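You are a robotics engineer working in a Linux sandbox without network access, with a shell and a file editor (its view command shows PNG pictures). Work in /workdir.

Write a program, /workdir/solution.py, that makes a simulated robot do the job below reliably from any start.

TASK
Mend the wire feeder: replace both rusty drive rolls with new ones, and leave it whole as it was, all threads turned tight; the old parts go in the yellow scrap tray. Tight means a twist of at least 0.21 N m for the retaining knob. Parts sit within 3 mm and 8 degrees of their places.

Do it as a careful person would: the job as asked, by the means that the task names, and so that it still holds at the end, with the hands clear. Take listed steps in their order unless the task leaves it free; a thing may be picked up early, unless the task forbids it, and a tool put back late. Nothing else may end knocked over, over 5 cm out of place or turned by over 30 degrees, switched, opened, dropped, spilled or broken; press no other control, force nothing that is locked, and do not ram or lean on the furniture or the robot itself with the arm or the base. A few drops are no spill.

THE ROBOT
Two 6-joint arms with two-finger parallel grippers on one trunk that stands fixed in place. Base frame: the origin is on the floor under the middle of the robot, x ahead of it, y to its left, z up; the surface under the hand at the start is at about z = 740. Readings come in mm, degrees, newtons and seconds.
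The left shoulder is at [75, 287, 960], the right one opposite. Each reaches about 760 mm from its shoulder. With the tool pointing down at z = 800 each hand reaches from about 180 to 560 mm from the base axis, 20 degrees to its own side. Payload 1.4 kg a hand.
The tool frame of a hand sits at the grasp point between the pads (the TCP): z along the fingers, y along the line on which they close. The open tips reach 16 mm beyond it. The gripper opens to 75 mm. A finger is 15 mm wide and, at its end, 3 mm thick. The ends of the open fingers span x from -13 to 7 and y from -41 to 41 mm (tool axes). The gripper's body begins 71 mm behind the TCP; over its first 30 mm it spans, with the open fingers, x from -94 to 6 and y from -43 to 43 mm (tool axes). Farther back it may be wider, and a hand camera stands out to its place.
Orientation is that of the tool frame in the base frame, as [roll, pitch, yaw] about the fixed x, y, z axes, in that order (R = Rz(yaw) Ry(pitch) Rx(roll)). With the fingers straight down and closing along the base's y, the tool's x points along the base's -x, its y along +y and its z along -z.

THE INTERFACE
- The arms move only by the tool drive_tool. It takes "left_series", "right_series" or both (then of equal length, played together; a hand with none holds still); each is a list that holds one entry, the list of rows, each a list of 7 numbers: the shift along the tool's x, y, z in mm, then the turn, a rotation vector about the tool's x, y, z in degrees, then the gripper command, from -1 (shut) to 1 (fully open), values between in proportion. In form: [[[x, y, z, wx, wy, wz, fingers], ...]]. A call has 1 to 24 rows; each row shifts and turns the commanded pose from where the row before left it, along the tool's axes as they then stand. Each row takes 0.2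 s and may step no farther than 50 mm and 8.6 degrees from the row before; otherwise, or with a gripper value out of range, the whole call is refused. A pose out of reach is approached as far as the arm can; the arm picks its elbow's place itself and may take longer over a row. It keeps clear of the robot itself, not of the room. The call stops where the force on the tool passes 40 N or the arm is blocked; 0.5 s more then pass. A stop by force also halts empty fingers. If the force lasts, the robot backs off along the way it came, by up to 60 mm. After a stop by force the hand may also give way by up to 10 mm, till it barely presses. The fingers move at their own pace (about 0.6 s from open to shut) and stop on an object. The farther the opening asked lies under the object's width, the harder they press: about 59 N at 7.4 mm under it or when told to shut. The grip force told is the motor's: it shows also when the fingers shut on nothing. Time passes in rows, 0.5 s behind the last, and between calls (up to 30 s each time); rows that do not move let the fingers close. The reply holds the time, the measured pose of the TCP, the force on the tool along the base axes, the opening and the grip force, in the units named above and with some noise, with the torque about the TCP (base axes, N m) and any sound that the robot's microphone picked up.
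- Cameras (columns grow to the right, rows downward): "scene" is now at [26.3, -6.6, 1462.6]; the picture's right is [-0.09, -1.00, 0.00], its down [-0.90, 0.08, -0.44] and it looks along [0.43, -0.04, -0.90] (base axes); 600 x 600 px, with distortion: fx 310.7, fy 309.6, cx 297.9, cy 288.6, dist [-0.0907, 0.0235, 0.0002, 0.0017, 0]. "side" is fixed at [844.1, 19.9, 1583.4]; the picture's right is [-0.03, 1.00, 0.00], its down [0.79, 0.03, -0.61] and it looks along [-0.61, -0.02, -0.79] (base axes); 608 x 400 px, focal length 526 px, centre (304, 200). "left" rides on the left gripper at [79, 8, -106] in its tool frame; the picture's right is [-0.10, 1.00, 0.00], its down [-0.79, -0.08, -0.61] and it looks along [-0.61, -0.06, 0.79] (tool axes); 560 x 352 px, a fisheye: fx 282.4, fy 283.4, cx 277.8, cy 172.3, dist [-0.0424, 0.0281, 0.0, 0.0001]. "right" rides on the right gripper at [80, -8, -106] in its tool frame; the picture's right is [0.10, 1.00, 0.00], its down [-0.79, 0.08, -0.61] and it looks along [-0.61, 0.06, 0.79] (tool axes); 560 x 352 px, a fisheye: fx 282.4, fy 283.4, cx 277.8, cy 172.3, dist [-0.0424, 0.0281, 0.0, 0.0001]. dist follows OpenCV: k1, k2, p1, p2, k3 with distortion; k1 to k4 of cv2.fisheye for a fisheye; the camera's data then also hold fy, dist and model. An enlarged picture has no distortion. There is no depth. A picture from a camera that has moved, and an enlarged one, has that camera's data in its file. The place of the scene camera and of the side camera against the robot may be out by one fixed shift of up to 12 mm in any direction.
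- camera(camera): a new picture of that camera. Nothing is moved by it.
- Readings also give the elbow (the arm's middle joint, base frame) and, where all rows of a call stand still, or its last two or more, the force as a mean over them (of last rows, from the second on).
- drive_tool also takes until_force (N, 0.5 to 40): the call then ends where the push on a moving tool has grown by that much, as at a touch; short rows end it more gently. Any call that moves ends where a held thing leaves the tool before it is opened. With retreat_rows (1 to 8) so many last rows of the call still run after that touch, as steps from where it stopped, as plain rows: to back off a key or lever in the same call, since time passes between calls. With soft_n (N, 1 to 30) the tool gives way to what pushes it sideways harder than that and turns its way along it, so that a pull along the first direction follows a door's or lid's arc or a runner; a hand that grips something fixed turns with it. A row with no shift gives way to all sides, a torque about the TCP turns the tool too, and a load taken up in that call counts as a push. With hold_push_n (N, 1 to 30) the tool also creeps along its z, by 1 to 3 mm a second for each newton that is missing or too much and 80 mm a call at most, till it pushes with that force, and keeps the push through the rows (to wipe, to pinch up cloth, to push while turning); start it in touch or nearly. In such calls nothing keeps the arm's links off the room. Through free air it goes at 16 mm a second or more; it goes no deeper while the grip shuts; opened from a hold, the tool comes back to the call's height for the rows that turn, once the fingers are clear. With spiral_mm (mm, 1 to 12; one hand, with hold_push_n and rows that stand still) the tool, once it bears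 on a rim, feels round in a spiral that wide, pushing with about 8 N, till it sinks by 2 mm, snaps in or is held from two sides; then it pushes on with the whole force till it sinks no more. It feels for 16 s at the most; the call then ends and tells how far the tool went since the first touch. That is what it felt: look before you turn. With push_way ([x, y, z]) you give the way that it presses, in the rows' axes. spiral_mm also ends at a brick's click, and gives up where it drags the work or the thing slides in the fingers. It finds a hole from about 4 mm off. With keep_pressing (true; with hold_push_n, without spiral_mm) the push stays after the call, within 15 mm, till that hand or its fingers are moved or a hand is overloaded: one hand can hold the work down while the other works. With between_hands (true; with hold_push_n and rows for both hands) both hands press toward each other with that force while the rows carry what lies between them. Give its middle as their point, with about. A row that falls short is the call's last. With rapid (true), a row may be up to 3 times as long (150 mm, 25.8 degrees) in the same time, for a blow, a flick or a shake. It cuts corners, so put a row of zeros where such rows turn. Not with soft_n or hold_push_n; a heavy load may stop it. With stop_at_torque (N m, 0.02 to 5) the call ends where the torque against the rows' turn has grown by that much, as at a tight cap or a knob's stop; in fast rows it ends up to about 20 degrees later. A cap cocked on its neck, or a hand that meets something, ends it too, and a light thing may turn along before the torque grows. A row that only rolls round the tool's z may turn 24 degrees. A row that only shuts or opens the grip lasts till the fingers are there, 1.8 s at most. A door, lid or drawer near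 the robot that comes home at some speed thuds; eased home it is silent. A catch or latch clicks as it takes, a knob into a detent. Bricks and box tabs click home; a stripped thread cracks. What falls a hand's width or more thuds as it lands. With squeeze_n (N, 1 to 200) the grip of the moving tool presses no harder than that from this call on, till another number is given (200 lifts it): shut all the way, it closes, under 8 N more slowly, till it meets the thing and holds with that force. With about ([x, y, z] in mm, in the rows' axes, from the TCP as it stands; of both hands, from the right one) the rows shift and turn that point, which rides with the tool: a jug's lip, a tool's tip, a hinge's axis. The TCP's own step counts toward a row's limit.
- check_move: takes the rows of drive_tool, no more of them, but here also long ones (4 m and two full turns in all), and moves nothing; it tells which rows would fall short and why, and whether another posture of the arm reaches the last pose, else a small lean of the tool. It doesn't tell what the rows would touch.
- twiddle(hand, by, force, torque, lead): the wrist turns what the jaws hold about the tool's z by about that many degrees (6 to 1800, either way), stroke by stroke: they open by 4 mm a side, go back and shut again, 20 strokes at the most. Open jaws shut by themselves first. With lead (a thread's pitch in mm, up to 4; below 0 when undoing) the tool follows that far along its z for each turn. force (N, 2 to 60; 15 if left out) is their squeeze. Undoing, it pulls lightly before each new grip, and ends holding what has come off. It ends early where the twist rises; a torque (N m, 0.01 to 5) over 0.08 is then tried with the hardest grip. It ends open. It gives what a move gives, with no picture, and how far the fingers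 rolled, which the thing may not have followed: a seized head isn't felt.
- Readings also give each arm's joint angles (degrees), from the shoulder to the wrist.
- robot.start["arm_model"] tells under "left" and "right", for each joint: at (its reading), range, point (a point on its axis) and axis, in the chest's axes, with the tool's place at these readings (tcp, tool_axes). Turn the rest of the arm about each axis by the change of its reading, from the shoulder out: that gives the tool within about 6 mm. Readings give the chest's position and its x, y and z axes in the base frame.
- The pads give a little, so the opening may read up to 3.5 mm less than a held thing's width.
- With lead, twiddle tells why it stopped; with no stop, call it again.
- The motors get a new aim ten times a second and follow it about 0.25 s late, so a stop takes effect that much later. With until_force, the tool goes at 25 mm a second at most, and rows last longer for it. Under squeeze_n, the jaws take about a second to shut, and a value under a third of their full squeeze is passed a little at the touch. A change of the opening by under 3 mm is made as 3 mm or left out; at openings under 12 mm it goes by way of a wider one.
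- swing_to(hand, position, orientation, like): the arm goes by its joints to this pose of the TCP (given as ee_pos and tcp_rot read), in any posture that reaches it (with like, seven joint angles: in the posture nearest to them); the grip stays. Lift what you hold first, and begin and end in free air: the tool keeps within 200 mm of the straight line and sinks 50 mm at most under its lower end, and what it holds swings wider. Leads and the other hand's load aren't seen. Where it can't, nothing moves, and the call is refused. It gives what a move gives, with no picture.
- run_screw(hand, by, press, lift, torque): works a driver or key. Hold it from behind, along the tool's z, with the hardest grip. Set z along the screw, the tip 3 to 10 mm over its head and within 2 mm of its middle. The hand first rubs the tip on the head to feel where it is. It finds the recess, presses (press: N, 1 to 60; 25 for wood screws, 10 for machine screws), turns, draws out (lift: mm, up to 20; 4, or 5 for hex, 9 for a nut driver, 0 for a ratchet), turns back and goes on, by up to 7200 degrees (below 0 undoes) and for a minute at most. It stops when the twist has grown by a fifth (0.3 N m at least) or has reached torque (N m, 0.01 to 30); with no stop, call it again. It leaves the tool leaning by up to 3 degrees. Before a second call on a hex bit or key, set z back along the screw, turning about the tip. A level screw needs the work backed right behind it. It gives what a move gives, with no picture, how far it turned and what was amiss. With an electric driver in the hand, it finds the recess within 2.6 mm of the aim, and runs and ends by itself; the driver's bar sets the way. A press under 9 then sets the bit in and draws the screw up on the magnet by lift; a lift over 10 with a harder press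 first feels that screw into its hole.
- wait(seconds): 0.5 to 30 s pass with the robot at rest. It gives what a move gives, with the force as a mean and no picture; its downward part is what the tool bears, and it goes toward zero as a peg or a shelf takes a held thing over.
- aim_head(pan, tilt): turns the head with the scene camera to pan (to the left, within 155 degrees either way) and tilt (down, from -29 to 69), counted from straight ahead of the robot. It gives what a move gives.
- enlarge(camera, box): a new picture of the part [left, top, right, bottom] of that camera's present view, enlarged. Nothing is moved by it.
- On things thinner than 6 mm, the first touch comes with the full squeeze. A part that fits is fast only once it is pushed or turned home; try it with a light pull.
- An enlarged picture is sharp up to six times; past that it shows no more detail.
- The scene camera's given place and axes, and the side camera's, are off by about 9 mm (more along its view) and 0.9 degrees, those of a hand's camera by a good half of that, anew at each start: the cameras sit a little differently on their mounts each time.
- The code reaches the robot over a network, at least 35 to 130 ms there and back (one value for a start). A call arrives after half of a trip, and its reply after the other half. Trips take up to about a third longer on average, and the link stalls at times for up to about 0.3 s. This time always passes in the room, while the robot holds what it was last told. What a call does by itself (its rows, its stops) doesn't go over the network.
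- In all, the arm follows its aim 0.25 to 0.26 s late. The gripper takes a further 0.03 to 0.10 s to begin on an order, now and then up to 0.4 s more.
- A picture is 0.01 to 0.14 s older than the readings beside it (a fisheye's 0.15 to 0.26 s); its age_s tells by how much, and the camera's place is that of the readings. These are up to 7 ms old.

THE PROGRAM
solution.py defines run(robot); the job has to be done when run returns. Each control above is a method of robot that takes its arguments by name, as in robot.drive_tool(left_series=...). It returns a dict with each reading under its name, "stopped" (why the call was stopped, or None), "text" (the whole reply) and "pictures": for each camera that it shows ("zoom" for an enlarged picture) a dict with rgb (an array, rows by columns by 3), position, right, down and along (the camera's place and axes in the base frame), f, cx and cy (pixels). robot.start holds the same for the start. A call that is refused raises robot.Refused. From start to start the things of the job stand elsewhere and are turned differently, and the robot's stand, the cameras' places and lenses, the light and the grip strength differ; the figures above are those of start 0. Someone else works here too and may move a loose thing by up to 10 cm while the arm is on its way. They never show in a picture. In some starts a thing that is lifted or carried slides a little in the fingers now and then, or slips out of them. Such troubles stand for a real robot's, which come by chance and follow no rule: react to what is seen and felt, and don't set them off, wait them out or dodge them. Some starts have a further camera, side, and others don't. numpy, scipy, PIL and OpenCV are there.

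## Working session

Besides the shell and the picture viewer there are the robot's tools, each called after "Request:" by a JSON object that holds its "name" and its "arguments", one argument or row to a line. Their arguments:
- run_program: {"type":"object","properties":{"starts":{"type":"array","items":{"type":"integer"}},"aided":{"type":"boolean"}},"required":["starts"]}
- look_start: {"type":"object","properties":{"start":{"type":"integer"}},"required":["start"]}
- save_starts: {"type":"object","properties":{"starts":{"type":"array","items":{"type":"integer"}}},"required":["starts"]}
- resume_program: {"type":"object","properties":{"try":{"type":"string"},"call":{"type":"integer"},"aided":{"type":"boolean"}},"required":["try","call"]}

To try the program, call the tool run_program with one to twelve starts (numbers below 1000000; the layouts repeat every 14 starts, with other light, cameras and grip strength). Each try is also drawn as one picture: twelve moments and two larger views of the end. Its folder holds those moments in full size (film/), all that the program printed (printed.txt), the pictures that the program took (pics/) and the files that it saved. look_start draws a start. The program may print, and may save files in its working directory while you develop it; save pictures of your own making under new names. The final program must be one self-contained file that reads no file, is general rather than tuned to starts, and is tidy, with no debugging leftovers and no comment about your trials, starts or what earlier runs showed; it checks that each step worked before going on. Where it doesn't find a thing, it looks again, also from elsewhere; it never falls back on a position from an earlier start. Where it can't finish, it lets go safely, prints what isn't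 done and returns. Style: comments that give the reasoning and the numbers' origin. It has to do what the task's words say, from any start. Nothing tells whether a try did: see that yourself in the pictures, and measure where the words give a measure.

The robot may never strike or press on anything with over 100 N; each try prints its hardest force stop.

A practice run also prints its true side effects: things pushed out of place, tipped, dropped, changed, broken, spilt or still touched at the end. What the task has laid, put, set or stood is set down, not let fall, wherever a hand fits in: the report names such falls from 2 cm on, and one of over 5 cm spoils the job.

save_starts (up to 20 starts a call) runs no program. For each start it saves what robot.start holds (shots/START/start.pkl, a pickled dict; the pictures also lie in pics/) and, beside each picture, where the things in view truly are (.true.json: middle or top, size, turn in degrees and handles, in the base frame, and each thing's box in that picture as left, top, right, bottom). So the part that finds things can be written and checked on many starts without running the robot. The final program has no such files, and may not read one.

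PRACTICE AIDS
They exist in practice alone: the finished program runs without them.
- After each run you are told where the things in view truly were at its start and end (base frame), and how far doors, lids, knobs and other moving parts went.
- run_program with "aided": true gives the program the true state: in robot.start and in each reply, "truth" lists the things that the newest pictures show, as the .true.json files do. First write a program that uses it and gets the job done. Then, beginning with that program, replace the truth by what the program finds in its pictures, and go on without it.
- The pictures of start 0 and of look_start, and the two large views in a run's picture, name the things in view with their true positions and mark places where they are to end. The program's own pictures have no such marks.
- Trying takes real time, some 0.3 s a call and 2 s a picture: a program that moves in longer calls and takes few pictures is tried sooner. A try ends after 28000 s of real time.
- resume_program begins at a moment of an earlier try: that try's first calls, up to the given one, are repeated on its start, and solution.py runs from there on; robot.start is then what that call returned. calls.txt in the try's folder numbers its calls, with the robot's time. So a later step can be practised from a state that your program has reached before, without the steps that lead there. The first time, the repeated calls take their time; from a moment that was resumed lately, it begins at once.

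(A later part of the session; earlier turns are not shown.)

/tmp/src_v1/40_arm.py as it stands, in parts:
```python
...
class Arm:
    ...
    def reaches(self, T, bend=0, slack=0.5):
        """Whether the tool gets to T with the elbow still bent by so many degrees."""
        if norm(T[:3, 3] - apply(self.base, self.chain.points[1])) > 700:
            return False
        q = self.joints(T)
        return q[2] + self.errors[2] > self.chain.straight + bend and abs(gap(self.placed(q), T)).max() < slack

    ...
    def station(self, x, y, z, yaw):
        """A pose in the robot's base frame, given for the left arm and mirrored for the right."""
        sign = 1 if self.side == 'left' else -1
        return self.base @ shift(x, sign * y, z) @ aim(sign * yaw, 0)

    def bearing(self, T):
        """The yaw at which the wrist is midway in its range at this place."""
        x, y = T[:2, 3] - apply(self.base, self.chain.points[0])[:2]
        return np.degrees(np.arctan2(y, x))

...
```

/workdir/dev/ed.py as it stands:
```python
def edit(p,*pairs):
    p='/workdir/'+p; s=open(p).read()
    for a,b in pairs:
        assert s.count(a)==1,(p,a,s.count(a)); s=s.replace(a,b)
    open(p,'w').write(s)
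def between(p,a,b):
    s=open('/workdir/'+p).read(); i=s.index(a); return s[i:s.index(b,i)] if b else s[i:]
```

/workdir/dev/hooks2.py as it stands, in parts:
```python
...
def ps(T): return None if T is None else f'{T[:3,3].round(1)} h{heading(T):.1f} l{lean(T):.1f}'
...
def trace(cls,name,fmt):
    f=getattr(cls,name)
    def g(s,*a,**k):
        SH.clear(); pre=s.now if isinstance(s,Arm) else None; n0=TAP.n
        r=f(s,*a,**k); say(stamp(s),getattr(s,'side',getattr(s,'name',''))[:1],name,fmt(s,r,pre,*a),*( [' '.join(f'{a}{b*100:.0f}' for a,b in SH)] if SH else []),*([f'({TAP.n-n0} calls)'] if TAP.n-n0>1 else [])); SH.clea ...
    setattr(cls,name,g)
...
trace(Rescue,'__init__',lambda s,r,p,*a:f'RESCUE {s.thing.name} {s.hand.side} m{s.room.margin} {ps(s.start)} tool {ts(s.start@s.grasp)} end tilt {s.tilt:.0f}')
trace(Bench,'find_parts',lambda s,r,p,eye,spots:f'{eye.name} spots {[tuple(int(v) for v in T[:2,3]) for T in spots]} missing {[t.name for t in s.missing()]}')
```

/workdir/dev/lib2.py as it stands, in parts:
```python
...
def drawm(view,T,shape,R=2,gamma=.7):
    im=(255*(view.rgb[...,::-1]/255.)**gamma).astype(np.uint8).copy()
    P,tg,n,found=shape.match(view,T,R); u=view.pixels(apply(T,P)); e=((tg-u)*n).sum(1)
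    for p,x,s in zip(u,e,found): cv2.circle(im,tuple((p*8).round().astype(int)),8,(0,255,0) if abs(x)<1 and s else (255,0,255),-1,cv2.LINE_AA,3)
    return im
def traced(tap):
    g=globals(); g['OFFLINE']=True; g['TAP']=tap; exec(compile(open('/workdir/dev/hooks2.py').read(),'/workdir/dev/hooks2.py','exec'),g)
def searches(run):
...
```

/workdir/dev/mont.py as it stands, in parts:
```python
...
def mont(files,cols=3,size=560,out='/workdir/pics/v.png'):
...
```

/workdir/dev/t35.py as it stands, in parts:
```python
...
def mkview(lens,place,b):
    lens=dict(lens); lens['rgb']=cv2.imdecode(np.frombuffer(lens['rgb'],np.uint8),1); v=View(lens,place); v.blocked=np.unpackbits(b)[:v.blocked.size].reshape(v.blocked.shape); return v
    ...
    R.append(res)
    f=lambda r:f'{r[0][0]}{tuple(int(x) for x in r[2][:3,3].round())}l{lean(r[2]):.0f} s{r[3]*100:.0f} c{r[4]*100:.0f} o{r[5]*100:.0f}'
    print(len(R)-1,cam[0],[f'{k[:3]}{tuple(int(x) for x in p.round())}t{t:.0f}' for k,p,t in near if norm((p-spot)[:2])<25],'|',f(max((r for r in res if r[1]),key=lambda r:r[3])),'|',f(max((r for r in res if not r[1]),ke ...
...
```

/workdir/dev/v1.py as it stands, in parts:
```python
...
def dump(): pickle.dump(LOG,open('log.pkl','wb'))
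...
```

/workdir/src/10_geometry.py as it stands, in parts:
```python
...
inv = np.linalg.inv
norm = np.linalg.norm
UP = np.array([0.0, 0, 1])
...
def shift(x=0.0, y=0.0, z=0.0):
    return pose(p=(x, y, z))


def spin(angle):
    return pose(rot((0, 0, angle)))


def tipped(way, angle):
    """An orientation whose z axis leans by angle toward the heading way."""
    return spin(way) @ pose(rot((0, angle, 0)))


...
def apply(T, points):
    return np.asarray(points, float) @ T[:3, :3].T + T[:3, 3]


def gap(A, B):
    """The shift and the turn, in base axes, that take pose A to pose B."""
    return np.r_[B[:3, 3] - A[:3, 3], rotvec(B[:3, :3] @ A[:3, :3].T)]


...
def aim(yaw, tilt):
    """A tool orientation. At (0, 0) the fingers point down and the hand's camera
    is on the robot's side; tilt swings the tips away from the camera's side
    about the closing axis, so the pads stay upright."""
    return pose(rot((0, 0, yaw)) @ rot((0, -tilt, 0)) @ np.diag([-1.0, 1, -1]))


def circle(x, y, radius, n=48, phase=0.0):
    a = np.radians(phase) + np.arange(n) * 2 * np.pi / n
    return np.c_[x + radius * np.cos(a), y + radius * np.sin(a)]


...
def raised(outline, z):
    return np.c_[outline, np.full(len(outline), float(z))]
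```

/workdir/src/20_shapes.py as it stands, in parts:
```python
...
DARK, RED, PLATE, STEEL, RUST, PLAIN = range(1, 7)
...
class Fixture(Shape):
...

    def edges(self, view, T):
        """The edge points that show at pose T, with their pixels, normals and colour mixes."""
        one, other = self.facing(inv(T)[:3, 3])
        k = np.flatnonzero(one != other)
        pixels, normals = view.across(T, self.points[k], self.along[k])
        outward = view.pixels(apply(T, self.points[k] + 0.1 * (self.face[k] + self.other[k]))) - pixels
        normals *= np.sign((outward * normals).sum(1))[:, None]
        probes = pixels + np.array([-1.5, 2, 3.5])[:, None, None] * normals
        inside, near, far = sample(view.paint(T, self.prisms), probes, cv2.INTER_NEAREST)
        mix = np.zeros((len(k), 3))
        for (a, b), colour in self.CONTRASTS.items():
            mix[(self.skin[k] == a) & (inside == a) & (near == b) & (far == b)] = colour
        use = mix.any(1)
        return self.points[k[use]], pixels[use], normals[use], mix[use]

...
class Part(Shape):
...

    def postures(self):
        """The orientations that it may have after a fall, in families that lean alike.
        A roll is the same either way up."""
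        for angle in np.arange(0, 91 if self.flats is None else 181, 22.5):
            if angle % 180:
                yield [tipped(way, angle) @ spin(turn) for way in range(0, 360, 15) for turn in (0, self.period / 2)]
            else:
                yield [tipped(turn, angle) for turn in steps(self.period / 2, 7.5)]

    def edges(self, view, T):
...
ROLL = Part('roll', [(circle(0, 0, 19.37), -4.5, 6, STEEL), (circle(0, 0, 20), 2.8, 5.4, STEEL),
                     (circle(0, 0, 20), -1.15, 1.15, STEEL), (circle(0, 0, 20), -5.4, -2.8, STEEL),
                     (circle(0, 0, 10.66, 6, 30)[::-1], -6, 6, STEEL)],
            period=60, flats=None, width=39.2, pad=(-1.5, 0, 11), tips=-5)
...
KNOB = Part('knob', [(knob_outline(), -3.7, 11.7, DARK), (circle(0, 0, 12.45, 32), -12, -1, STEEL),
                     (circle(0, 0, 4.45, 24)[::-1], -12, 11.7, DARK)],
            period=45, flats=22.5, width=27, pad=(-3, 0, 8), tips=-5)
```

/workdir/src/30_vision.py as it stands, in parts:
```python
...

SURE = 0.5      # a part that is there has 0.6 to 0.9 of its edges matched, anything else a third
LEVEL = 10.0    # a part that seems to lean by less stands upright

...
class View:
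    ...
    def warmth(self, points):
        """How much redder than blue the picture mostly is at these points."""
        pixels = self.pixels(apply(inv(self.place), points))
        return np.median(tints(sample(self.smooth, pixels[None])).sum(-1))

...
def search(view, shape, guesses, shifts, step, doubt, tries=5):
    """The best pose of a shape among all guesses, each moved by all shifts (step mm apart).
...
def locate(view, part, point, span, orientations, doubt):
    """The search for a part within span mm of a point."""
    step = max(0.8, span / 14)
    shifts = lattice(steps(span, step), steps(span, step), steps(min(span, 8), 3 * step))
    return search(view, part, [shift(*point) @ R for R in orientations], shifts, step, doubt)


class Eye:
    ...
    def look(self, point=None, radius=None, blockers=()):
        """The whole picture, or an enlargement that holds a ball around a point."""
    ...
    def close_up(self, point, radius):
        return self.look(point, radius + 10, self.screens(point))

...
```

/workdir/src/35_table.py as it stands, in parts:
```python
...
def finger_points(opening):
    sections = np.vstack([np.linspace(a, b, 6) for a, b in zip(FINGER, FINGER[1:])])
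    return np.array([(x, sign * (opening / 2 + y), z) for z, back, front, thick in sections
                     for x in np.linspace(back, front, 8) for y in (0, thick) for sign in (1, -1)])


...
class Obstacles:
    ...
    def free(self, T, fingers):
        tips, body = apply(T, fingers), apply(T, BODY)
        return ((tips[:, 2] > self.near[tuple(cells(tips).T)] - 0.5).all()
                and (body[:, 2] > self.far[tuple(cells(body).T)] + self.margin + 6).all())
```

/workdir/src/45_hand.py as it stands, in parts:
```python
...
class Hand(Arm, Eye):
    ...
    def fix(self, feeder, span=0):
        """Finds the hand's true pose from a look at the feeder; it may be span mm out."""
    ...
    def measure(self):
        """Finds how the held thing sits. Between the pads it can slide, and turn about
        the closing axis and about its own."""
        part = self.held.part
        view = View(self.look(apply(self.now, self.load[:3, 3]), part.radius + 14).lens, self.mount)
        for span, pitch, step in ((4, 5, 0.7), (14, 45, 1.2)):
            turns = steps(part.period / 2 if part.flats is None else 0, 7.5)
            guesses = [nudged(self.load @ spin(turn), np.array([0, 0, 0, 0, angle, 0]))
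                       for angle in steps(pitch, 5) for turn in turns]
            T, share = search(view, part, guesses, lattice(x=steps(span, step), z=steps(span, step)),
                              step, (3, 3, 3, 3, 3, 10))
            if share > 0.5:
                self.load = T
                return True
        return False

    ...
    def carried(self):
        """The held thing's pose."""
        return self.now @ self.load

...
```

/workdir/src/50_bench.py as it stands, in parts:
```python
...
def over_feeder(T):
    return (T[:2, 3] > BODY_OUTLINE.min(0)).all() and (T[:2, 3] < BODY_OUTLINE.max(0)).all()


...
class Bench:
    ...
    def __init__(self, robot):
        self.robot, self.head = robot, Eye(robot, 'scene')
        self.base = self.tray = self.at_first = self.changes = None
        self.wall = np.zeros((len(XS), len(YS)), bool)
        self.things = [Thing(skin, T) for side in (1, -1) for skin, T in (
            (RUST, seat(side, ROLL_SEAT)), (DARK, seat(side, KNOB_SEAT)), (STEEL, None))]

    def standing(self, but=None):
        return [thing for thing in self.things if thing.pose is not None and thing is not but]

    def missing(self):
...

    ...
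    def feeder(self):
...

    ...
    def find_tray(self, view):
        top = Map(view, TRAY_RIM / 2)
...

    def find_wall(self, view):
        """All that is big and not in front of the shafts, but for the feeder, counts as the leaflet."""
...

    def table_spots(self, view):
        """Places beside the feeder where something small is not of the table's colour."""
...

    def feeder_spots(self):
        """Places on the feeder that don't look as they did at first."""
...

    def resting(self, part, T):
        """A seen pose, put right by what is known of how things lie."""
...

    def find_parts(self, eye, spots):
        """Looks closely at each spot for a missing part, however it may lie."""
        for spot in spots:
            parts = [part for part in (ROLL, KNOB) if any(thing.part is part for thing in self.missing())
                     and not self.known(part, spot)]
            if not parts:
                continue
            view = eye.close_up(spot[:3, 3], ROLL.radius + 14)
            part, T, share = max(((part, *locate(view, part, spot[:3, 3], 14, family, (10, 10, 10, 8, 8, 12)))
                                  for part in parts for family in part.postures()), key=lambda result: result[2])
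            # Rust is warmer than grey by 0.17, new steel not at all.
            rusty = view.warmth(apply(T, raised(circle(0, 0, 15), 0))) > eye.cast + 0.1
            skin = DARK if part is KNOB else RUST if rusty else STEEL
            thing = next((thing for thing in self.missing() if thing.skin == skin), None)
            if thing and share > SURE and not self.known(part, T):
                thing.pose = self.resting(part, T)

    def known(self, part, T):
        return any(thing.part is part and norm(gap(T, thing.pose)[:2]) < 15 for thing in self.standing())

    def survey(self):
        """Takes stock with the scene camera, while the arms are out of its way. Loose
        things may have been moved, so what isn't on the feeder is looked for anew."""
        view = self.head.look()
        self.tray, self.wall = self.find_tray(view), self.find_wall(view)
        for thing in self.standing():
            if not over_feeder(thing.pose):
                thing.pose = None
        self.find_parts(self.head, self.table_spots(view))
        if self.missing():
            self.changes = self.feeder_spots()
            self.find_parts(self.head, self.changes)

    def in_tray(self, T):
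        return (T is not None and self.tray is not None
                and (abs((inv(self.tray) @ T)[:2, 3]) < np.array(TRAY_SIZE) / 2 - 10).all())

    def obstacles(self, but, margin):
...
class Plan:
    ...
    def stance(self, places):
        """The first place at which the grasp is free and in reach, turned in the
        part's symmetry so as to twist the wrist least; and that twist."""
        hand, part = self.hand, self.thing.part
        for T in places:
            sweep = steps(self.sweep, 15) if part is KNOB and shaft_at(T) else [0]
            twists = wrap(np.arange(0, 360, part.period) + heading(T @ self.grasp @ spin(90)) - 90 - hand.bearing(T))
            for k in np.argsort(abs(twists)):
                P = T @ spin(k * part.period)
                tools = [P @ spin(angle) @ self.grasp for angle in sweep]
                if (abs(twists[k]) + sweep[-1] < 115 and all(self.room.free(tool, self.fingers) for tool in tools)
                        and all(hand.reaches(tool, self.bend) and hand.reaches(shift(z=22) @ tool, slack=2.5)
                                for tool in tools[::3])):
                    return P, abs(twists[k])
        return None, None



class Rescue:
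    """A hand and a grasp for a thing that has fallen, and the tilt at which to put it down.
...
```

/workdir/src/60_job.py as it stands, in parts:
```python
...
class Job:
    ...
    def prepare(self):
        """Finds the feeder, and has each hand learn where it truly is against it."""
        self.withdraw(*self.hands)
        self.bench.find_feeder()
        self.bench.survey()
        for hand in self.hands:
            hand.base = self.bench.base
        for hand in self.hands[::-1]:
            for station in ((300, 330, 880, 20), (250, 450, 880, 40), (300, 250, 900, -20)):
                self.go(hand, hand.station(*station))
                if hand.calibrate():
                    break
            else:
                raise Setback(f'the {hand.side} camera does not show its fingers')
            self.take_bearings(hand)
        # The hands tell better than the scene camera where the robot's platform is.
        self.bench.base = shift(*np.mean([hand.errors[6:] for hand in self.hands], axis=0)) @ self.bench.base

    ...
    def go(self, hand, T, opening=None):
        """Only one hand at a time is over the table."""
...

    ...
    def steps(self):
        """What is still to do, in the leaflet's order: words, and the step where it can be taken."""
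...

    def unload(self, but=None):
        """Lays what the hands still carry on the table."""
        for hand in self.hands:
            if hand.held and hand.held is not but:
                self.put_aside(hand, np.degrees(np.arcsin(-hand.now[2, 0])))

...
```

```bash
cd /workdir/dev && python3 - <<'EOF'
import pickle,numpy as np
D=pickle.load(open('closeups.pkl','rb'))
keep=[d for d in D if not any(t<5 and np.linalg.norm((p-d[6])[:2])<18 for k,p,t in d[7]) and d[2]=='scene']
pickle.dump(keep,open('closeups2.pkl','wb')); print(len(keep))
EOF
sed -i "s|f=lambda r:f'{r\[0\]\[0\]}|f=lambda r:f'v{hits(v,globals()[r[0].upper()],inv(v.place)@r[2])[1]} {r[0][0]}|" t35.py
cat >> t35.py <<'EOF'
ims=[]
for (run,n,cam,lens,place,b,spot,near),res in zip(D,R):
    v=mkview(lens,place,b); r=max(res,key=lambda r:r[3]-r[4]); im=drawm(v,inv(v.place)@r[2],globals()[r[0].upper()]); im[v.blocked>0]//=2
    cv2.putText(im,f'{len(ims)} {r[3]:.2f} {r[4]:.2f}',(5,35),0,1.2,(0,255,255),2); ims.append(im)
mont(ims,4,380)
EOF
timeout 570 python3 t35.py closeups2.pkl
```

```text
11
0 s [] | v162 k(69, -286, -1)l178 s42 c24 o17 | v151 k(48, -278, 30)l52 s47 c23 o38
1 s [] | v158 k(136, -351, 1)l179 s28 c17 o15 | v151 k(138, -348, 3)l53 s59 c31 o55
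2 s [] | v152 k(-6, -299, 12)l1 s31 c16 o11 | v162 k(5, -312, -3)l107 s67 c20 o58
3 s [] | v164 k(-5, -34, 69)l179 s43 c24 o34 | v163 k(-19, -44, 76)l89 s51 c17 o37
4 s [] | v162 k(-8, 33, 74)l179 s46 c28 o30 | v184 k(-2, 35, 75)l153 s45 c25 o33
5 s ['rus(8, -86, 78)t124'] | v520 r(4, -85, 79)l2 s36 c16 o32 | v509 r(26, -88, 51)l41 s58 c18 o56
6 s ['dri(-102, -36, 6)t0'] | v512 r(-100, -36, 4)l0 s62 c23 o60 | v462 r(-106, -36, 16)l23 s70 c25 o68
7 s [] | v164 k(-12, -34, 81)l179 s41 c30 o35 | v94 k(-17, -36, 80)l89 s56 c26 o36
8 s ['ret(205, 513, 14)t90'] | v163 k(206, 508, 15)l179 s45 c24 o31 | v161 k(209, 516, 10)l89 s81 c21 o79
9 s ['ret(-109, -9, 14)t90'] | v171 k(-107, -12, 5)l179 s46 c27 o32 | v161 k(-110, -9, 17)l89 s79 c24 o71
10 s ['ret(-120, 0, 14)t90'] | v172 k(-118, 2, 4)l180 s49 c27 o33 | v151 k(-122, -1, 18)l90 s97 c25 o84
16.806394577026367
```

View /workdir/pics/v.png

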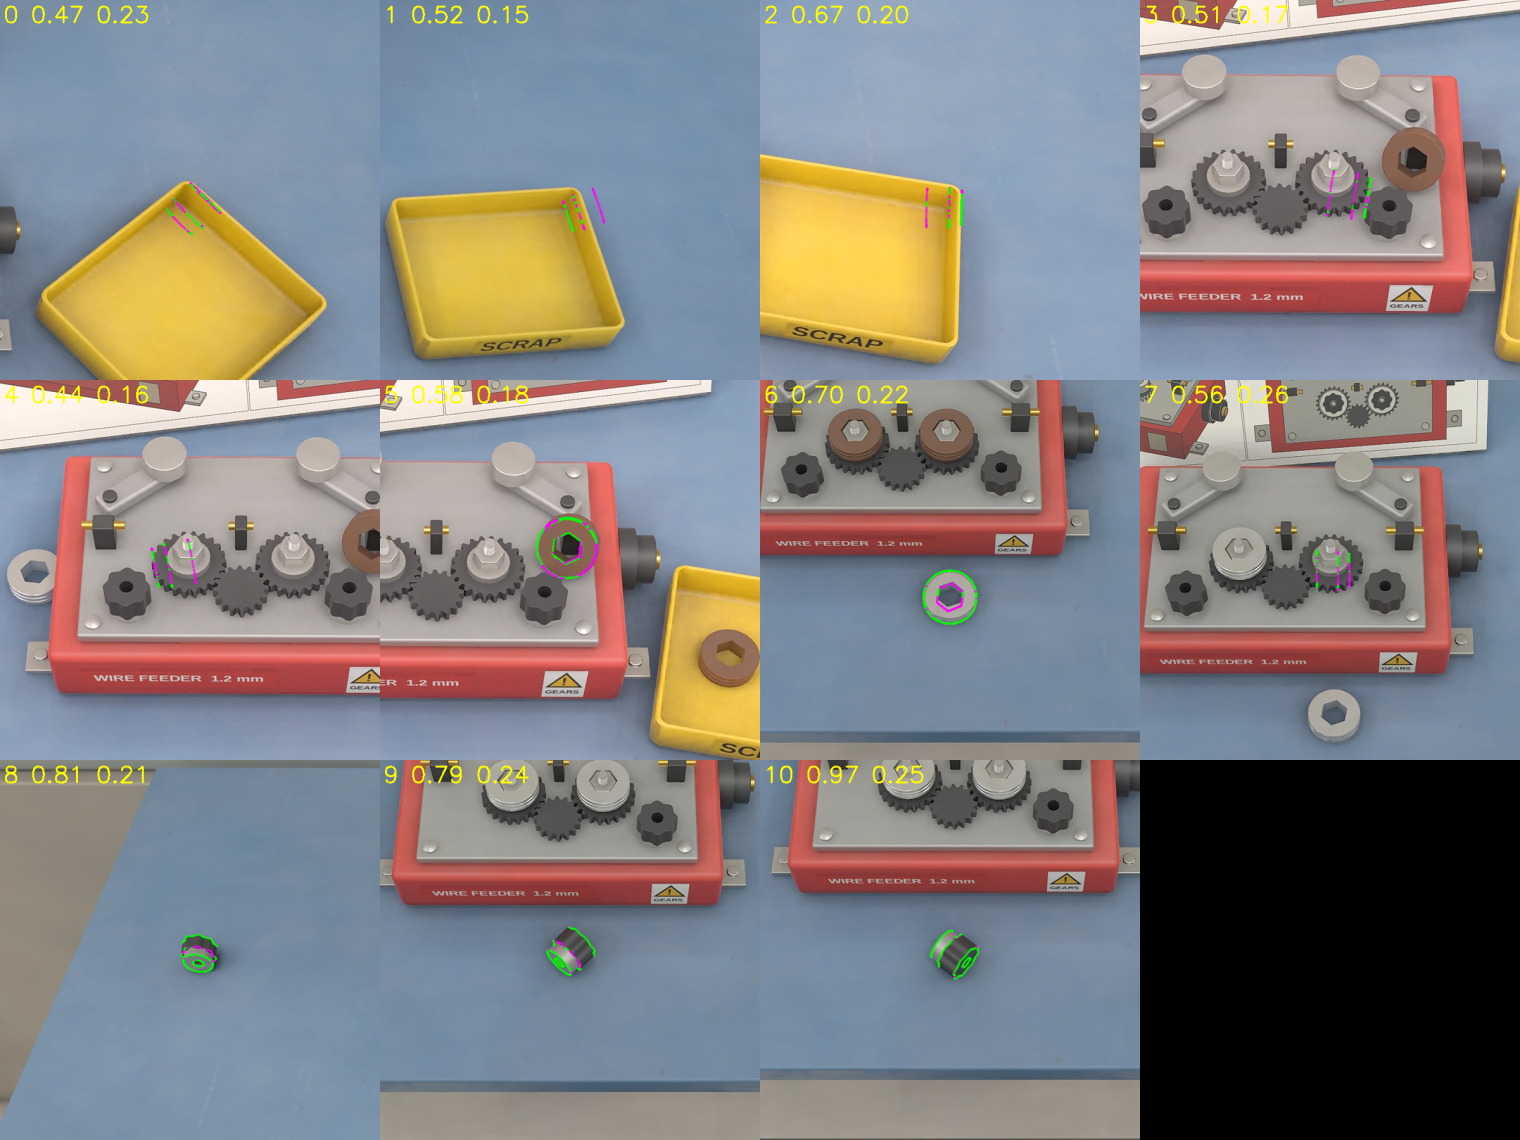

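```bash
cd /workdir/runs && python3 - <<'EOF'
import re,glob,numpy as np
from collections import defaultdict
d=defaultdict(list)
for f in glob.glob('01[89]_*/log.txt')+glob.glob('02[0-3]_*/log.txt'):
    for l in open(f):
        m=re.search(r'\] (\w) find (knob|roll) near.*-> (None)?.* s(\d+)',l)
        if m: d[m.group(1)=='s',m.group(2),m.group(3)].append(int(m.group(4)))
        m=re.search(r'\] \w measure (True|False) load \[.*?\] carried.* s(\d+)',l)
        if m: d['measure',m.group(1)].append(int(m.group(2)))
for k,v in sorted(d.items(),key=str): print(k,len(v),sorted(v)[:8],np.median(v),sorted(v)[-4:])
EOF
cat /workdir/dev/ed.py
```

```text
def edit(p,*pairs):
    p='/workdir/'+p; s=open(p).read()
    for a,b in pairs:
        assert s.count(a)==1,(p,a,s.count(a)); s=s.replace(a,b)
    open(p,'w').write(s)
def between(p,a,b):
    s=open('/workdir/'+p).read(); i=s.index(a); return s[i:s.index(b,i)] if b else s[i:]
```

```bash
cd /workdir/runs && grep -h -e ' find ' -e ' measure ' 023_start55/log.txt | head -5 | cut -c1-200; grep -h -e ' find ' 023_*/log.txt 020_*/log.txt | grep -v None | awk '{k=$3; if(k!="s")k="h"; s=$NF; if($NF=="calls)")s=$(NF-2); print k,$5,s}' | sort | uniq -c | awk '{k=$2" "$3; a[k]=a[k]" "$4"x"$1} END{for(k in a)print k,a[k]}'
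```

```text
[7 10s] s find roll near [-130.  144.    6.] -> [-125.7  146.6    6.6] h-14.9 l0.8 [('s', 0.68)]
[8 10s] s find roll near [ 24. 240.   6.] -> [ 27.5 238.8   9.1] h12.7 l0.3 [('s', 0.69)]
[32 64s] r find knob near [ 0. 34. 95.] -> [-0.  33.9 95. ] h-0.1 l0.5 [('s', 0.89)]
[65 140s] r measure True load [-3.8 -0.  10.8] carried [-32.9  71.5 104.4] h-44.1 l1.0 [('s', 0.74)]
[74 152s] r find knob near [  0. -34.  95.] -> [  0.  -34.   94.9] h-0.1 l0.5 [('s', 0.87)]
h knob  0.68)]x1 0.69)]x3 0.71)]x1 0.72)]x3 0.73)]x2 0.74)]x3 0.75)]x2 0.76)]x3 0.77)]x1 0.78)]x4 0.79)]x3 0.8)]x9 0.81)]x10 0.82)]x11 0.83)]x5 0.84)]x10 0.85)]x8 0.86)]x13 0.87)]x5 0.88)]x6 0.89)]x6 0.9)]x1 0.91)]x3 0.92)]x1 0.93)]x1
h roll  0.68)]x1 0.7)]x2 0.71)]x1 0.72)]x1 0.73)]x2 0.74)]x1 0.75)]x4 0.76)]x8 0.77)]x7 0.78)]x16 0.79)]x11 0.8)]x14 0.81)]x11 0.82)]x7 0.83)]x6 0.84)]x7 0.85)]x1 0.86)]x5 0.87)]x4 0.88)]x6 0.89)]x4 0.9)]x3 0.91)]x1
s roll  0.5)]x1 0.53)]x1 0.54)]x1 0.56)]x3 0.57)]x1 0.58)]x1 0.6)]x2 0.61)]x2 0.62)]x4 0.63)]x13 0.64)]x10 0.65)]x13 0.66)]x8 0.67)]x7 0.68)]x12 0.69)]x10 0.7)]x1 0.71)]x4 0.72)]x5 0.73)]x3 0.74)]x1 0.76)]x1 0.78)]x1
```

```bash
cd /workdir/runs && grep -e ' find ' 01[6-9]_*/log.txt 02[0-3]_*/log.txt | grep -e None -e "s find.*0\.5[0-6])" | sed 's/\/log.txt//' | cut -c1-150 | head -50; cd ../dev; python3 - <<'EOF'
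import pickle,numpy as np
D=pickle.load(open('closeups2.pkl','rb')); R=pickle.load(open('res35.pkl','rb'))
for d,res in zip(D,R):
    print([(k[:3],t) for k,p,t in d[7] if np.linalg.norm((p-d[6])[:2])<18],' '.join(f'{r[0][0]}{r[3]*100:.0f}' for r in res))
EOF
```

```text
017_start40:[107 208s] r find roll near [ 0. 34. 77.] -> None [('s', 0.45)]
017_start40:[186 316s] l find roll near [ 45. 155.   6.] -> None [('s', 0.45)]
017_start41:[137 274s] l find roll near [ 27. 239.   6.] -> None [('s', 0.09)]
017_start41:[145 289s] l find roll near [ 27. 238.   6.] -> None [('s', 0.11)]
017_start41:[153 305s] l find roll near [ 27. 238.   6.] -> None [('s', 0.12)]
020_start46:[184 332s] l find roll near [ 54. 281.   6.] -> None [('s', 0.0)]
020_start49:[7 10s] s find roll near [-110.  164.    6.] -> [-105.6  165.1    4.1] h14.3 l0.5 [('s', 0.54)]
020_start49:[8 10s] s find roll near [-104.  280.    6.] -> [-101.6  283.6    7.8] h7.5 l0.4 [('s', 0.56)]
020_start49:[148 291s] l find roll near [-102.  284.    6.] -> None [('s', 0.05)]
020_start49:[204 362s] s find roll near [-104.  166.    6.] -> [-100.1  166.8    4.3] h13.4 l0.5 [('s', 0.56)]
020_start50:[7 10s] s find roll near [-120.   90.    6.] -> [-116.2   92.2    3.2] h-27.5 l0.7 [('s', 0.56)]
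023_start58:[401 615s] r find knob near [  0. -34. 102.] -> None [('s', 0.16)]
023_start58:[410 632s] r find knob near [  0. -34. 102.] -> None [('s', 0.16)]
023_start58:[419 648s] r find knob near [  0. -34. 102.] -> None [('s', 0.16)]
023_start61:[171 310s] l find roll near [-84. 215.   6.] -> None [('s', 0.0)]
023_start63:[7 10s] s find roll near [-110.  162.    6.] -> [-105.6  165.     3.5] h14.1 l0.4 [('s', 0.53)]
[] r25 r32 r41 r34 r38 k33 k39 k47 k34 k45 k37 k38 k42 k42
[] r20 r23 r32 r33 r25 k24 k22 k59 k52 k35 k42 k33 k41 k28
[] r18 r29 r32 r41 r33 k31 k35 k60 k40 k35 k67 k48 k37 k29
[] r31 r35 r43 r33 r29 k37 k42 k43 k45 k51 k39 k40 k41 k43
[] r28 r36 r39 r30 r35 k36 k44 k41 k42 k44 k43 k38 k45 k46
[('rus', 124)] r36 r52 r53 r58 r22 k32 k36 k30 k52 k45 k32 k39 k32 k33
[] r62 r70 r70 r47 r26 k24 k34 k30 k38 k33 k35 k25 k31 k23
[] r35 r41 r43 r33 r34 k39 k45 k35 k39 k56 k46 k39 k42 k41
[('ret', 90)] r33 r34 r37 r32 r35 k40 k44 k46 k63 k81 k53 k44 k47 k45
[('ret', 90)] r39 r35 r41 r31 r35 k45 k43 k50 k62 k79 k66 k52 k43 k46
[('ret', 90)] r41 r43 r39 r42 r37 k48 k40 k45 k62 k97 k47 k48 k42 k49
```

```bash
cd /workdir/runs && grep -h -e ' measure ' 023_*/log.txt 020_*/log.txt 024_*/log.txt| python3 -c "
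import sys,re
k=[];r=[]
for l in sys.stdin:
    z=re.search(r'load \[(.*?)\]',l).group(1).split(); s=re.findall(r'0\.\d+(?=\))',l) or [int(x)/100 for x in re.findall(r' s(\d+)',l)]
    c=float(re.search(r'carried \[(.*?)\]',l).group(1).split()[2])
    (k if abs(c-104)<1.5 or c>120 else r).append(float(s[-1]))
print(sorted(k)[:12],len(k),sorted(r)[:12],len(r))
"
```

```text
[0.6, 0.63, 0.64, 0.64, 0.65, 0.66, 0.66, 0.66, 0.67, 0.67, 0.68, 0.68] 71 [0.64, 0.65, 0.65, 0.7, 0.71, 0.71, 0.72, 0.72, 0.72, 0.72, 0.72, 0.73] 121
```

```bash
cd /workdir && cp -r src /tmp/src_v2 && cd dev && python3 - <<'EOF'
from ed import *
edit('src/20_shapes.py',(between('src/20_shapes.py','    def postures(self):','    def edges(self, view, T):\n        eye = inv'),
'''    def postures(self, level):
        """The orientations in which it may stand level, or else lie tipped, in
        families that lean alike. A roll is the same either way up."""
        for angle in np.arange(0, 91 if self.flats is None else 181, 22.5):
            if level and not angle % 180:
                yield [tipped(turn, angle) for turn in steps(self.period / 2, 7.5)]
            elif not level and angle % 180:
                yield [tipped(way, angle) @ spin(turn) for way in range(0, 360, 15) for turn in (0, self.period / 2)]

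'''))
edit('src/30_vision.py',('''SURE = 0.5      # a part that is there has 0.6 to 0.9 of its edges matched, anything else a third
''','''SURE = 0.46     # a part that is there has 0.5 to 0.9 of its edges matched, anything else under 0.45
'''))
edit('src/45_hand.py',('            if share > 0.5:\n                self.load','            if share > SURE:\n                self.load'))
edit('src/50_bench.py',
(between('src/50_bench.py','    def find_parts(self, eye, spots):','    def known('),
'''    def identify(self, eye, spot, levels=(True, False)):
        """Looks closely at a spot for the missing parts, standing level or else tipped.
        Returns whether that spot needs no further look."""
        parts = [part for part in (ROLL, KNOB) if any(thing.part is part for thing in self.missing())
                 and not self.known(part, spot)]
        if not parts:
            return True
        view = eye.close_up(spot[:3, 3], ROLL.radius + 14)
        for level in levels:
            best, tilt = (SURE, None, None), 1 if level else 8
            for part in parts:
                for family in part.postures(level):
                    T, share = locate(view, part, spot[:3, 3], 14, family, (10, 10, 10, tilt, tilt, 12))
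                    share -= 0.15 * (part is KNOB)      # its few edges are more easily matched by chance
                    # Rust is warmer than grey by 0.17, the other parts not at all.
                    rusty = view.warmth(apply(T, raised(circle(0, 0, 0.75 * part.radius), 0))) > eye.cast + 0.1
                    thing = next((thing for thing in self.missing()
                                  if thing.part is part and (thing.skin == RUST) == rusty), None)
                    if thing and share > best[0] and norm(gap(T, spot)[:3]) < 35 and not self.known(part, T):
                        best = share, thing, T
            _, thing, T = best
            if thing:
                thing.pose = self.resting(thing.part, T)
                return True
        return False

'''),
(between('src/50_bench.py','    def survey(self):','    def in_tray('),
'''    def survey(self):
        """Takes stock with the scene camera, while the arms are out of its way. Loose things
        may have been moved, so what isn't on the feeder is looked for anew. From so far off
        only level parts are told surely; the spots that it can't make out are returned."""
        view = self.head.look()
        self.tray, self.wall = self.find_tray(view), self.find_wall(view)
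        for thing in self.standing():
            if not over_feeder(thing.pose):
                thing.pose = None
        spots = [T for T in self.table_spots(view) if not self.identify(self.head, T, [True])]
        if self.missing():
            spots += [T for T in self.feeder_spots() if not self.identify(self.head, T, [True])]
        return spots

'''),
('self.base = self.tray = self.at_first = self.changes = None','self.base = self.tray = self.at_first = None'),
('        return None, None\n\n\n\nclass Rescue','        return None, None\n\n\nclass Rescue'))
edit('src/60_job.py',
(between('src/60_job.py','        self.bench.survey()\n        for lookout','    def unload('),
'''        spots = self.bench.survey()
        for hand in self.hands:
            self.hunt(hand, spots)

    def hunt(self, hand, spots):
        """Has a free hand look for the missing parts: at these spots, then
        where the robot's shoulders and the feeder hide the table from its head."""
        bench = self.bench
        lookouts = [(shift(*spot[:3, 3] + 75 * UP) @ aim(hand.bearing(spot), 10), spot) for spot in spots]
        lookouts += [(T, None) for T in (hand.station(300, 330, 960, -60), hand.station(300, 260, 960, 20),
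                                         spin(hand.bearing(np.eye(4))) @ shift(0, 0, 200) @ aim(0, 10))]
        for T, spot in lookouts:
            if (bench.missing() and not hand.held and hand.reaches(T, 35)
                    and bench.obstacles(None, 10).free(T, finger_points(75))):
                self.go(hand, T, 75)
                if over_feeder(T):
                    hand.fix(bench.feeder())
                for spot in bench.table_spots(hand.look()) if spot is None else [spot]:
                    bench.identify(hand, spot)

'''))
edit('dev/hooks2.py',(between('dev/hooks2.py',"trace(Bench,'find_parts'",None),
'''trace(Bench,'identify',lambda s,r,p,eye,spot,*a:f'{eye.name} spot {spot[:3,3].round()} {r} '+'; '.join(f'{t.name} {ps(t.pose)}' for t in s.standing() if norm(gap(t.pose,spot)[:2])<35))
'''))
EOF
cd .. && grep -n "SH" dev/hooks2.py | head; dev/mk.sh dev/hooks2.py dev/main.py dev/drop.py
```

```text
8:SH=[]
12:        r=f(*a,**k); SH.append((name[0],round(r[1],2))); return r
16:    n=len(SH); r=_search0(*a,**k); del SH[n:]; SH.append(('s',round(r[1],2))); return r
18:    r=_fit0(*a,**k); SH.append(('f',round(r[1],2))); return r
24:        SH.clear(); pre=s.now if isinstance(s,Arm) else None; n0=TAP.n
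25:        r=f(s,*a,**k); say(stamp(s),getattr(s,'side',getattr(s,'name',''))[:1],name,fmt(s,r,pre,*a),*( [' '.join(f'{a}{b*100:.0f}' for a,b in SH)] if SH else []),*([f'({TAP.n-n0} calls)'] if TAP.n-n0>1 else [])); SH.clear(); return r
1941 lines
```

Request:
{"name": "run_program", "arguments": {
  "starts": [74,75,76,77],
  "aided": true
}}

```text
start 74: the program ran to its end; ended at 3467 s after 1368 calls; force stops 0; side effects: feeder worn0 is still touched; feeder worn0 was dropped, not set down; picture: runs/025_start74/film.png
truly, at the start (base frame, mm): drive roll middle [525.0, 265.0, 746.0], turned 154.0 degrees; drive roll middle [550.0, 382.0, 746.0], turned -79.0 degrees; retaining knob middle [495.0, 134.0, 835.0], turned -90.0 degrees; retaining knob middle [495.0, 66.0, 835.0], turned -90.0 degrees; rusty drive roll middle [495.0, 134.0, 817.0], turned -90.0 degrees; rusty drive roll middle [495.0, 66.0, 817.0], turned -90.0 degrees; feeder scrap top [476.0, -163.0, 744.0], turned -102.0 degrees; yellow scrap tray middle [476.0, -163.0, 755.0], turned -102.0 degrees
truly, at the end (base frame, mm): drive roll middle [495.0, 66.0, 817.0], turned 90.0 degrees; drive roll middle [495.0, 134.0, 817.0], turned 30.0 degrees; retaining knob middle [98.0, 177.0, 60.0], turned -135.0 degrees; retaining knob middle [476.0, 6.0, 810.0], turned -89.0 degrees; rusty drive roll middle [94.0, -49.0, 146.0], turned -138.0 degrees; rusty drive roll middle [491.0, -130.0, 750.0], turned -132.0 degrees; feeder scrap top [477.0, -163.0, 744.0], turned -102.0 degrees; yellow scrap tray middle [477.0, -163.0, 755.0], turned -102.0 degrees
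   [65] SOUND thud
Setback in taking the left knob off: dropped.
Setback in picking up a fallen knob: no hand can get at the knob.
Setback in picking up a fallen knob: no hand can get at the knob.
Setback in picking up a fallen knob: no hand can get at the knob.
Setback in picking up a fallen knob: no hand can get at the knob.
Setback in picking up a fallen knob: no hand can get at the knob.
Setback in taking the right knob off: dropped.
   [347] SOUND thud, thud
Setback in scrapping the left rusty roll: dropped.
Setback in scrapping a loose rusty roll: the rusty roll is not to be found.
Setback in scrapping a loose rusty roll: the rusty roll is not to be found.
Setback in scrapping a loose rusty roll: the rusty roll is not to be found.
Setback in scrapping a loose rusty roll: the rusty roll is not to be found.
Setback in scrapping a loose rusty roll: the rusty roll is not to be found.
Setback in fitting the left new roll: dropped.
Setback in fitting the left knob: no hand can bring the knob to its place.
Setback in fitting the left knob: no hand can bring the knob to its place.
Setback in fitting the left knob: no hand can bring the knob to its place.
Setback in fitting the left knob: no hand can bring the knob to its place.
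Setback in fitting the left knob: no hand can bring the knob to its place.
Setback in fitting the right knob: no hand can bring the knob to its place.
Setback in fitting the right knob: no hand can bring the knob to its place.
Setback in fitting the right knob: no hand can bring the knob to its place.
Setback in fitting the right knob: no hand can bring the knob to its place.
Setback in fitting the right knob: no hand can bring the knob to its place.
Not done: picking up a fallen knob; scrapping a loose rusty roll; fitting the left knob; fitting the right knob.

start 75: the program ran to its end; ended at 5719 s after 1618 calls; force stops 0; side effects: feeder knob0 on the floor; picture: runs/025_start75/film.png
truly, at the start (base frame, mm): drive roll middle [500.0, 369.0, 746.0], turned -92.0 degrees; drive roll middle [313.0, 266.0, 746.0], turned 85.0 degrees; retaining knob middle [395.0, 84.0, 835.0], turned -90.0 degrees; retaining knob middle [395.0, 16.0, 835.0], turned -90.0 degrees; rusty drive roll middle [395.0, 84.0, 817.0], turned -90.0 degrees; rusty drive roll middle [395.0, 16.0, 817.0], turned -90.0 degrees; feeder scrap top [329.0, -214.0, 744.0], turned -119.0 degrees; yellow scrap tray middle [329.0, -214.0, 755.0], turned -119.0 degrees; wire feeder leaflet middle [619.0, -22.0, 873.0], turned -102.0 degrees
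truly, at the end (base frame, mm): drive roll middle [395.0, 16.0, 817.0], turned -30.0 degrees; drive roll middle [395.0, 84.0, 817.0], turned 30.0 degrees; retaining knob middle [-890.0, 1993.0, 14.0], turned -21.0 degrees; retaining knob middle [203.0, -23.0, 754.0], turned -124.0 degrees; rusty drive roll middle [356.0, -172.0, 750.0], turned -147.0 degrees; rusty drive roll middle [318.0, -241.0, 750.0], turned -147.0 degrees; feeder scrap top [329.0, -214.0, 744.0], turned -118.0 degrees; yellow scrap tray middle [329.0, -214.0, 755.0], turned -118.0 degrees; wire feeder leaflet middle [619.0, -22.0, 873.0], turned -102.0 degrees
Setback in scrapping the left rusty roll: dropped.
   [159] SOUND thud, thud, thud
Setback in fitting the left new roll: dropped.
   [203] STOP stopped in row 10 (left hand): the held thing left the tool; the commanded pose is now the measured one
Setback in fitting the right new roll: the left hand was stopped: stopped in row 10 (left hand): the held thing left the tool; the commanded pose is now the measured one.
Setback in fitting the left knob: the knob is not where it was.
Setback in picking up a fallen knob: no hand can get at the knob.
Setback in picking up a fallen knob: no hand can get at the knob.
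Setback in picking up a fallen knob: no hand can get at the knob.
Setback in picking up a fallen knob: no hand can get at the knob.
Setback in picking up a fallen knob: no hand can get at the knob.
Setback in fitting the left knob: dropped.
Setback in fitting the left knob: dropped.
Setback in fitting the left knob: no hand can bring the knob to its place.
Setback in fitting the left knob: no hand can bring the knob to its place.
Setback in fitting the right knob: no hand can bring the knob to its place.
Setback in fitting the right knob: no hand can bring the knob to its place.
Setback in fitting the right knob: no hand can bring the knob to its place.
Setback in fitting the right knob: no hand can bring the knob to its place.
Setback in fitting the right knob: no hand can bring the knob to its place.
Not done: picking up a fallen knob; fitting the left knob; fitting the right knob.

start 76: the program ran to its end; ended at 618 s after 375 calls; force stops 0; side effects: feeder worn0 was dropped, not set down; picture: runs/025_start76/film.png
truly, at the start (base frame, mm): drive roll middle [323.0, 57.0, 746.0], turned 125.0 degrees; drive roll middle [548.0, 437.0, 746.0], turned 79.0 degrees; retaining knob middle [445.0, 134.0, 835.0], turned -90.0 degrees; retaining knob middle [445.0, 66.0, 835.0], turned -90.0 degrees; rusty drive roll middle [445.0, 134.0, 817.0], turned -90.0 degrees; rusty drive roll middle [445.0, 66.0, 817.0], turned -90.0 degrees; feeder scrap top [397.0, -158.0, 744.0], turned -103.0 degrees; yellow scrap tray middle [397.0, -158.0, 755.0], turned -103.0 degrees; wire feeder leaflet middle [695.0, 190.0, 873.0], turned -89.0 degrees
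truly, at the end (base frame, mm): drive roll middle [445.0, 66.0, 817.0], turned 90.0 degrees; drive roll middle [445.0, 134.0, 817.0], turned 30.0 degrees; retaining knob middle [654.0, 465.0, 752.0], turned 94.0 degrees; retaining knob middle [445.0, 66.0, 835.0], turned -92.0 degrees; rusty drive roll middle [399.0, -116.0, 750.0], turned -135.0 degrees; rusty drive roll middle [392.0, -186.0, 750.0], turned -135.0 degrees; feeder scrap top [397.0, -159.0, 744.0], turned -103.0 degrees
Setback in taking the left knob off: dropped.
Setback in picking up a fallen knob: no hand can get at the knob.
Setback in picking up a fallen knob: no hand can get at the knob.
Setback in picking up a fallen knob: no hand can get at the knob.
Setback in picking up a fallen knob: no hand can get at the knob.
Setback in picking up a fallen knob: no hand can get at the knob.
   [138] SOUND thud
Setback in scrapping the left rusty roll: dropped.
Setback in fitting the left new roll: dropped.
Setback in fitting the left knob: no hand can bring the knob to its place.
Setback in fitting the left knob: no hand can bring the knob to its place.
Setback in fitting the left knob: no hand can bring the knob to its place.
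Setback in fitting the left knob: no hand can bring the knob to its place.
Setback in fitting the left knob: no hand can bring the knob to its place.
Setback in fitting the right knob: dropped.
Not done: picking up a fallen knob; fitting the left knob.

start 77: the program ran to its end; ended at 876 s after 575 calls; force stops 0; side effects: none; picture: runs/025_start77/film.png
truly, at the start (base frame, mm): drive roll middle [239.0, 115.0, 746.0], turned 164.0 degrees; drive roll middle [244.0, 234.0, 746.0], turned 37.0 degrees; retaining knob middle [345.0, -16.0, 835.0], turned -90.0 degrees; retaining knob middle [345.0, -84.0, 835.0], turned -90.0 degrees; rusty drive roll middle [345.0, -16.0, 817.0], turned -90.0 degrees; rusty drive roll middle [345.0, -84.0, 817.0], turned -90.0 degrees; feeder scrap top [292.0, -318.0, 744.0], turned -62.0 degrees; yellow scrap tray middle [292.0, -318.0, 755.0], turned -62.0 degrees; wire feeder leaflet middle [593.0, 13.0, 873.0], turned -77.0 degrees
truly, at the end (base frame, mm): drive roll middle [345.0, -84.0, 817.0], turned 150.0 degrees; drive roll middle [345.0, -16.0, 817.0], turned 30.0 degrees; retaining knob middle [345.0, -16.0, 842.0], turned -89.0 degrees; retaining knob middle [345.0, -84.0, 835.0], turned -92.0 degrees; rusty drive roll middle [308.0, -345.0, 750.0], turned 87.0 degrees; rusty drive roll middle [282.0, -294.0, 750.0], turned -153.0 degrees; feeder scrap top [292.0, -319.0, 744.0], turned -62.0 degrees; yellow scrap tray middle [292.0, -319.0, 755.0], turned -62.0 degrees
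Setback in scrapping the left rusty roll: dropped.
Setback in fitting the left new roll: dropped.
Setback in fitting the left knob: dropped.
   [346] STOP stopped in row 9 (left hand): the held thing left the tool; the commanded pose is now the measured one
Setback in taking the left knob off: the left hand was stopped: stopped in row 9 (left hand): the held thing left the tool; the commanded pose is now the measured one.
   [378] STOP stopped in row 9 (left hand): the held thing left the tool; the commanded pose is now the measured one
Setback in taking the left knob off: the left hand was stopped: stopped in row 9 (left hand): the held thing left the tool; the commanded pose is now the measured one.
   [393] STOP stopped in row 7 (left hand): the held thing left the tool; the commanded pose is now the measured one
Setback in taking the left knob off: the left hand was stopped: stopped in row 7 (left hand): the held thing left the tool; the commanded pose is now the measured one.
   [425] STOP stopped in row 9 (left hand): the held thing left the tool; the commanded pose is now the measured one
Setback in taking the left knob off: the left hand was stopped: stopped in row 9 (left hand): the held thing left the tool; the commanded pose is now the measured one.
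Setback in fitting the right knob: dropped.
Not done: taking the left knob off; fitting the left knob.
```

```bash
cd /workdir && python3 dev/t33.py '025_*' | cut -c1-220 | head -70
```

```text
## 025_start74
  DROP knob row 7 of 20
   [81 true ret(-397,77,-680)t90 | found knobNonel0
     OutOfReach('no hand can get at the knob') 
  DROP knob row 3 of 4
  DROP rusty roll row 5 of 14
   [374 true rus(-401,-149,-594)t180 ret(-19,-94,70)t0 ret(-397,77,-680)t90 | found rustyNonel0 knob(-23, -72, 68)l0 knob(-42, -59, 62)l109
     Setback('the rusty roll is not to be found') 
  DROP new roll row 10 of 17
     Setback('no hand can bring the knob to its place') 
## 025_start75
  DROP rusty roll row 9 of 11
  DROP new roll row 14 of 20
   [168 true ret(-1285,1943,-726)t90 | found knob(-34, 73, 70)l0
     Setback('the left hand was stopped: stopped in row 10 (left hand): the held thing left the tool; the commanded pose is now the measured one') 
     Setback('the knob is not where it was') 
   [280 true ret(-1285,1943,-726)t90 | found knobNonel0
     OutOfReach('no hand can get at the knob') 
   [365 true ret(-1285,1943,-726)t90 | found knob(-51, -81, 61)l74
  DROP knob row 1 of 9
  DROP knob row 33 of 38
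   [442 true ret(-192,-73,14)t90 ret(-1285,1943,-726)t90 | found knob(-51, -81, 61)l74 knobNonel0
     Setback('no hand can bring the knob to its place') 
## 025_start76
   [9 true dri(103,337,6)t0 | found new(98, 334, 6)l0
  DROP knob row 4 of 20
   [68 true dri(102,338,6)t0 ret(209,365,12)t180 | found knob(210, 367, 12)l179 new(98, 334, 6)l0
     OutOfReach('no hand can get at the knob') 
   [72 true ret(209,365,12)t180 | found knob(210, 366, 12)l179
   [76 true ret(209,365,12)t180 | found knob(210, 367, 12)l179
   [80 true dri(102,338,6)t0 ret(209,365,12)t180 | found knob(210, 366, 12)l179 new(98, 334, 6)l0
  DROP rusty roll row 3 of 11
   [148 true ret(209,365,12)t180 | found knob(209, 366, 12)l179
  DROP new roll row 1 of 25
     Setback('no hand can bring the knob to its place') 
   [248 true ret(209,365,12)t180 | found knob(208, 366, 12)l179
   [252 true ret(209,365,12)t180 | found knob(208, 365, 12)l179
  DROP knob row 2 of 10
## 025_start77
  DROP rusty roll row 5 of 8
   [148 true rus(-2,33,84)t24 | found rustyNonel0
       RESCUE rusty roll left m4 [-2.5 32.7 83.7] h-145.0 l24.3 tool [-3.8 32.1 97.7] yaw23 t0 end tilt -24
  DROP new roll row 2 of 8
  DROP knob row 4 of 7
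     Setback('the left hand was stopped: stopped in row 9 (left hand): the held thing left the tool; the commanded pose is now the measured one') 
     Setback('the left hand was stopped: stopped in row 7 (left hand): the held thing left the tool; the commanded pose is now the measured one') 
     Setback('the left hand was stopped: stopped in row 9 (left hand): the held thing left the tool; the commanded pose is now the measured one') 
  DROP knob row 3 of 8
```

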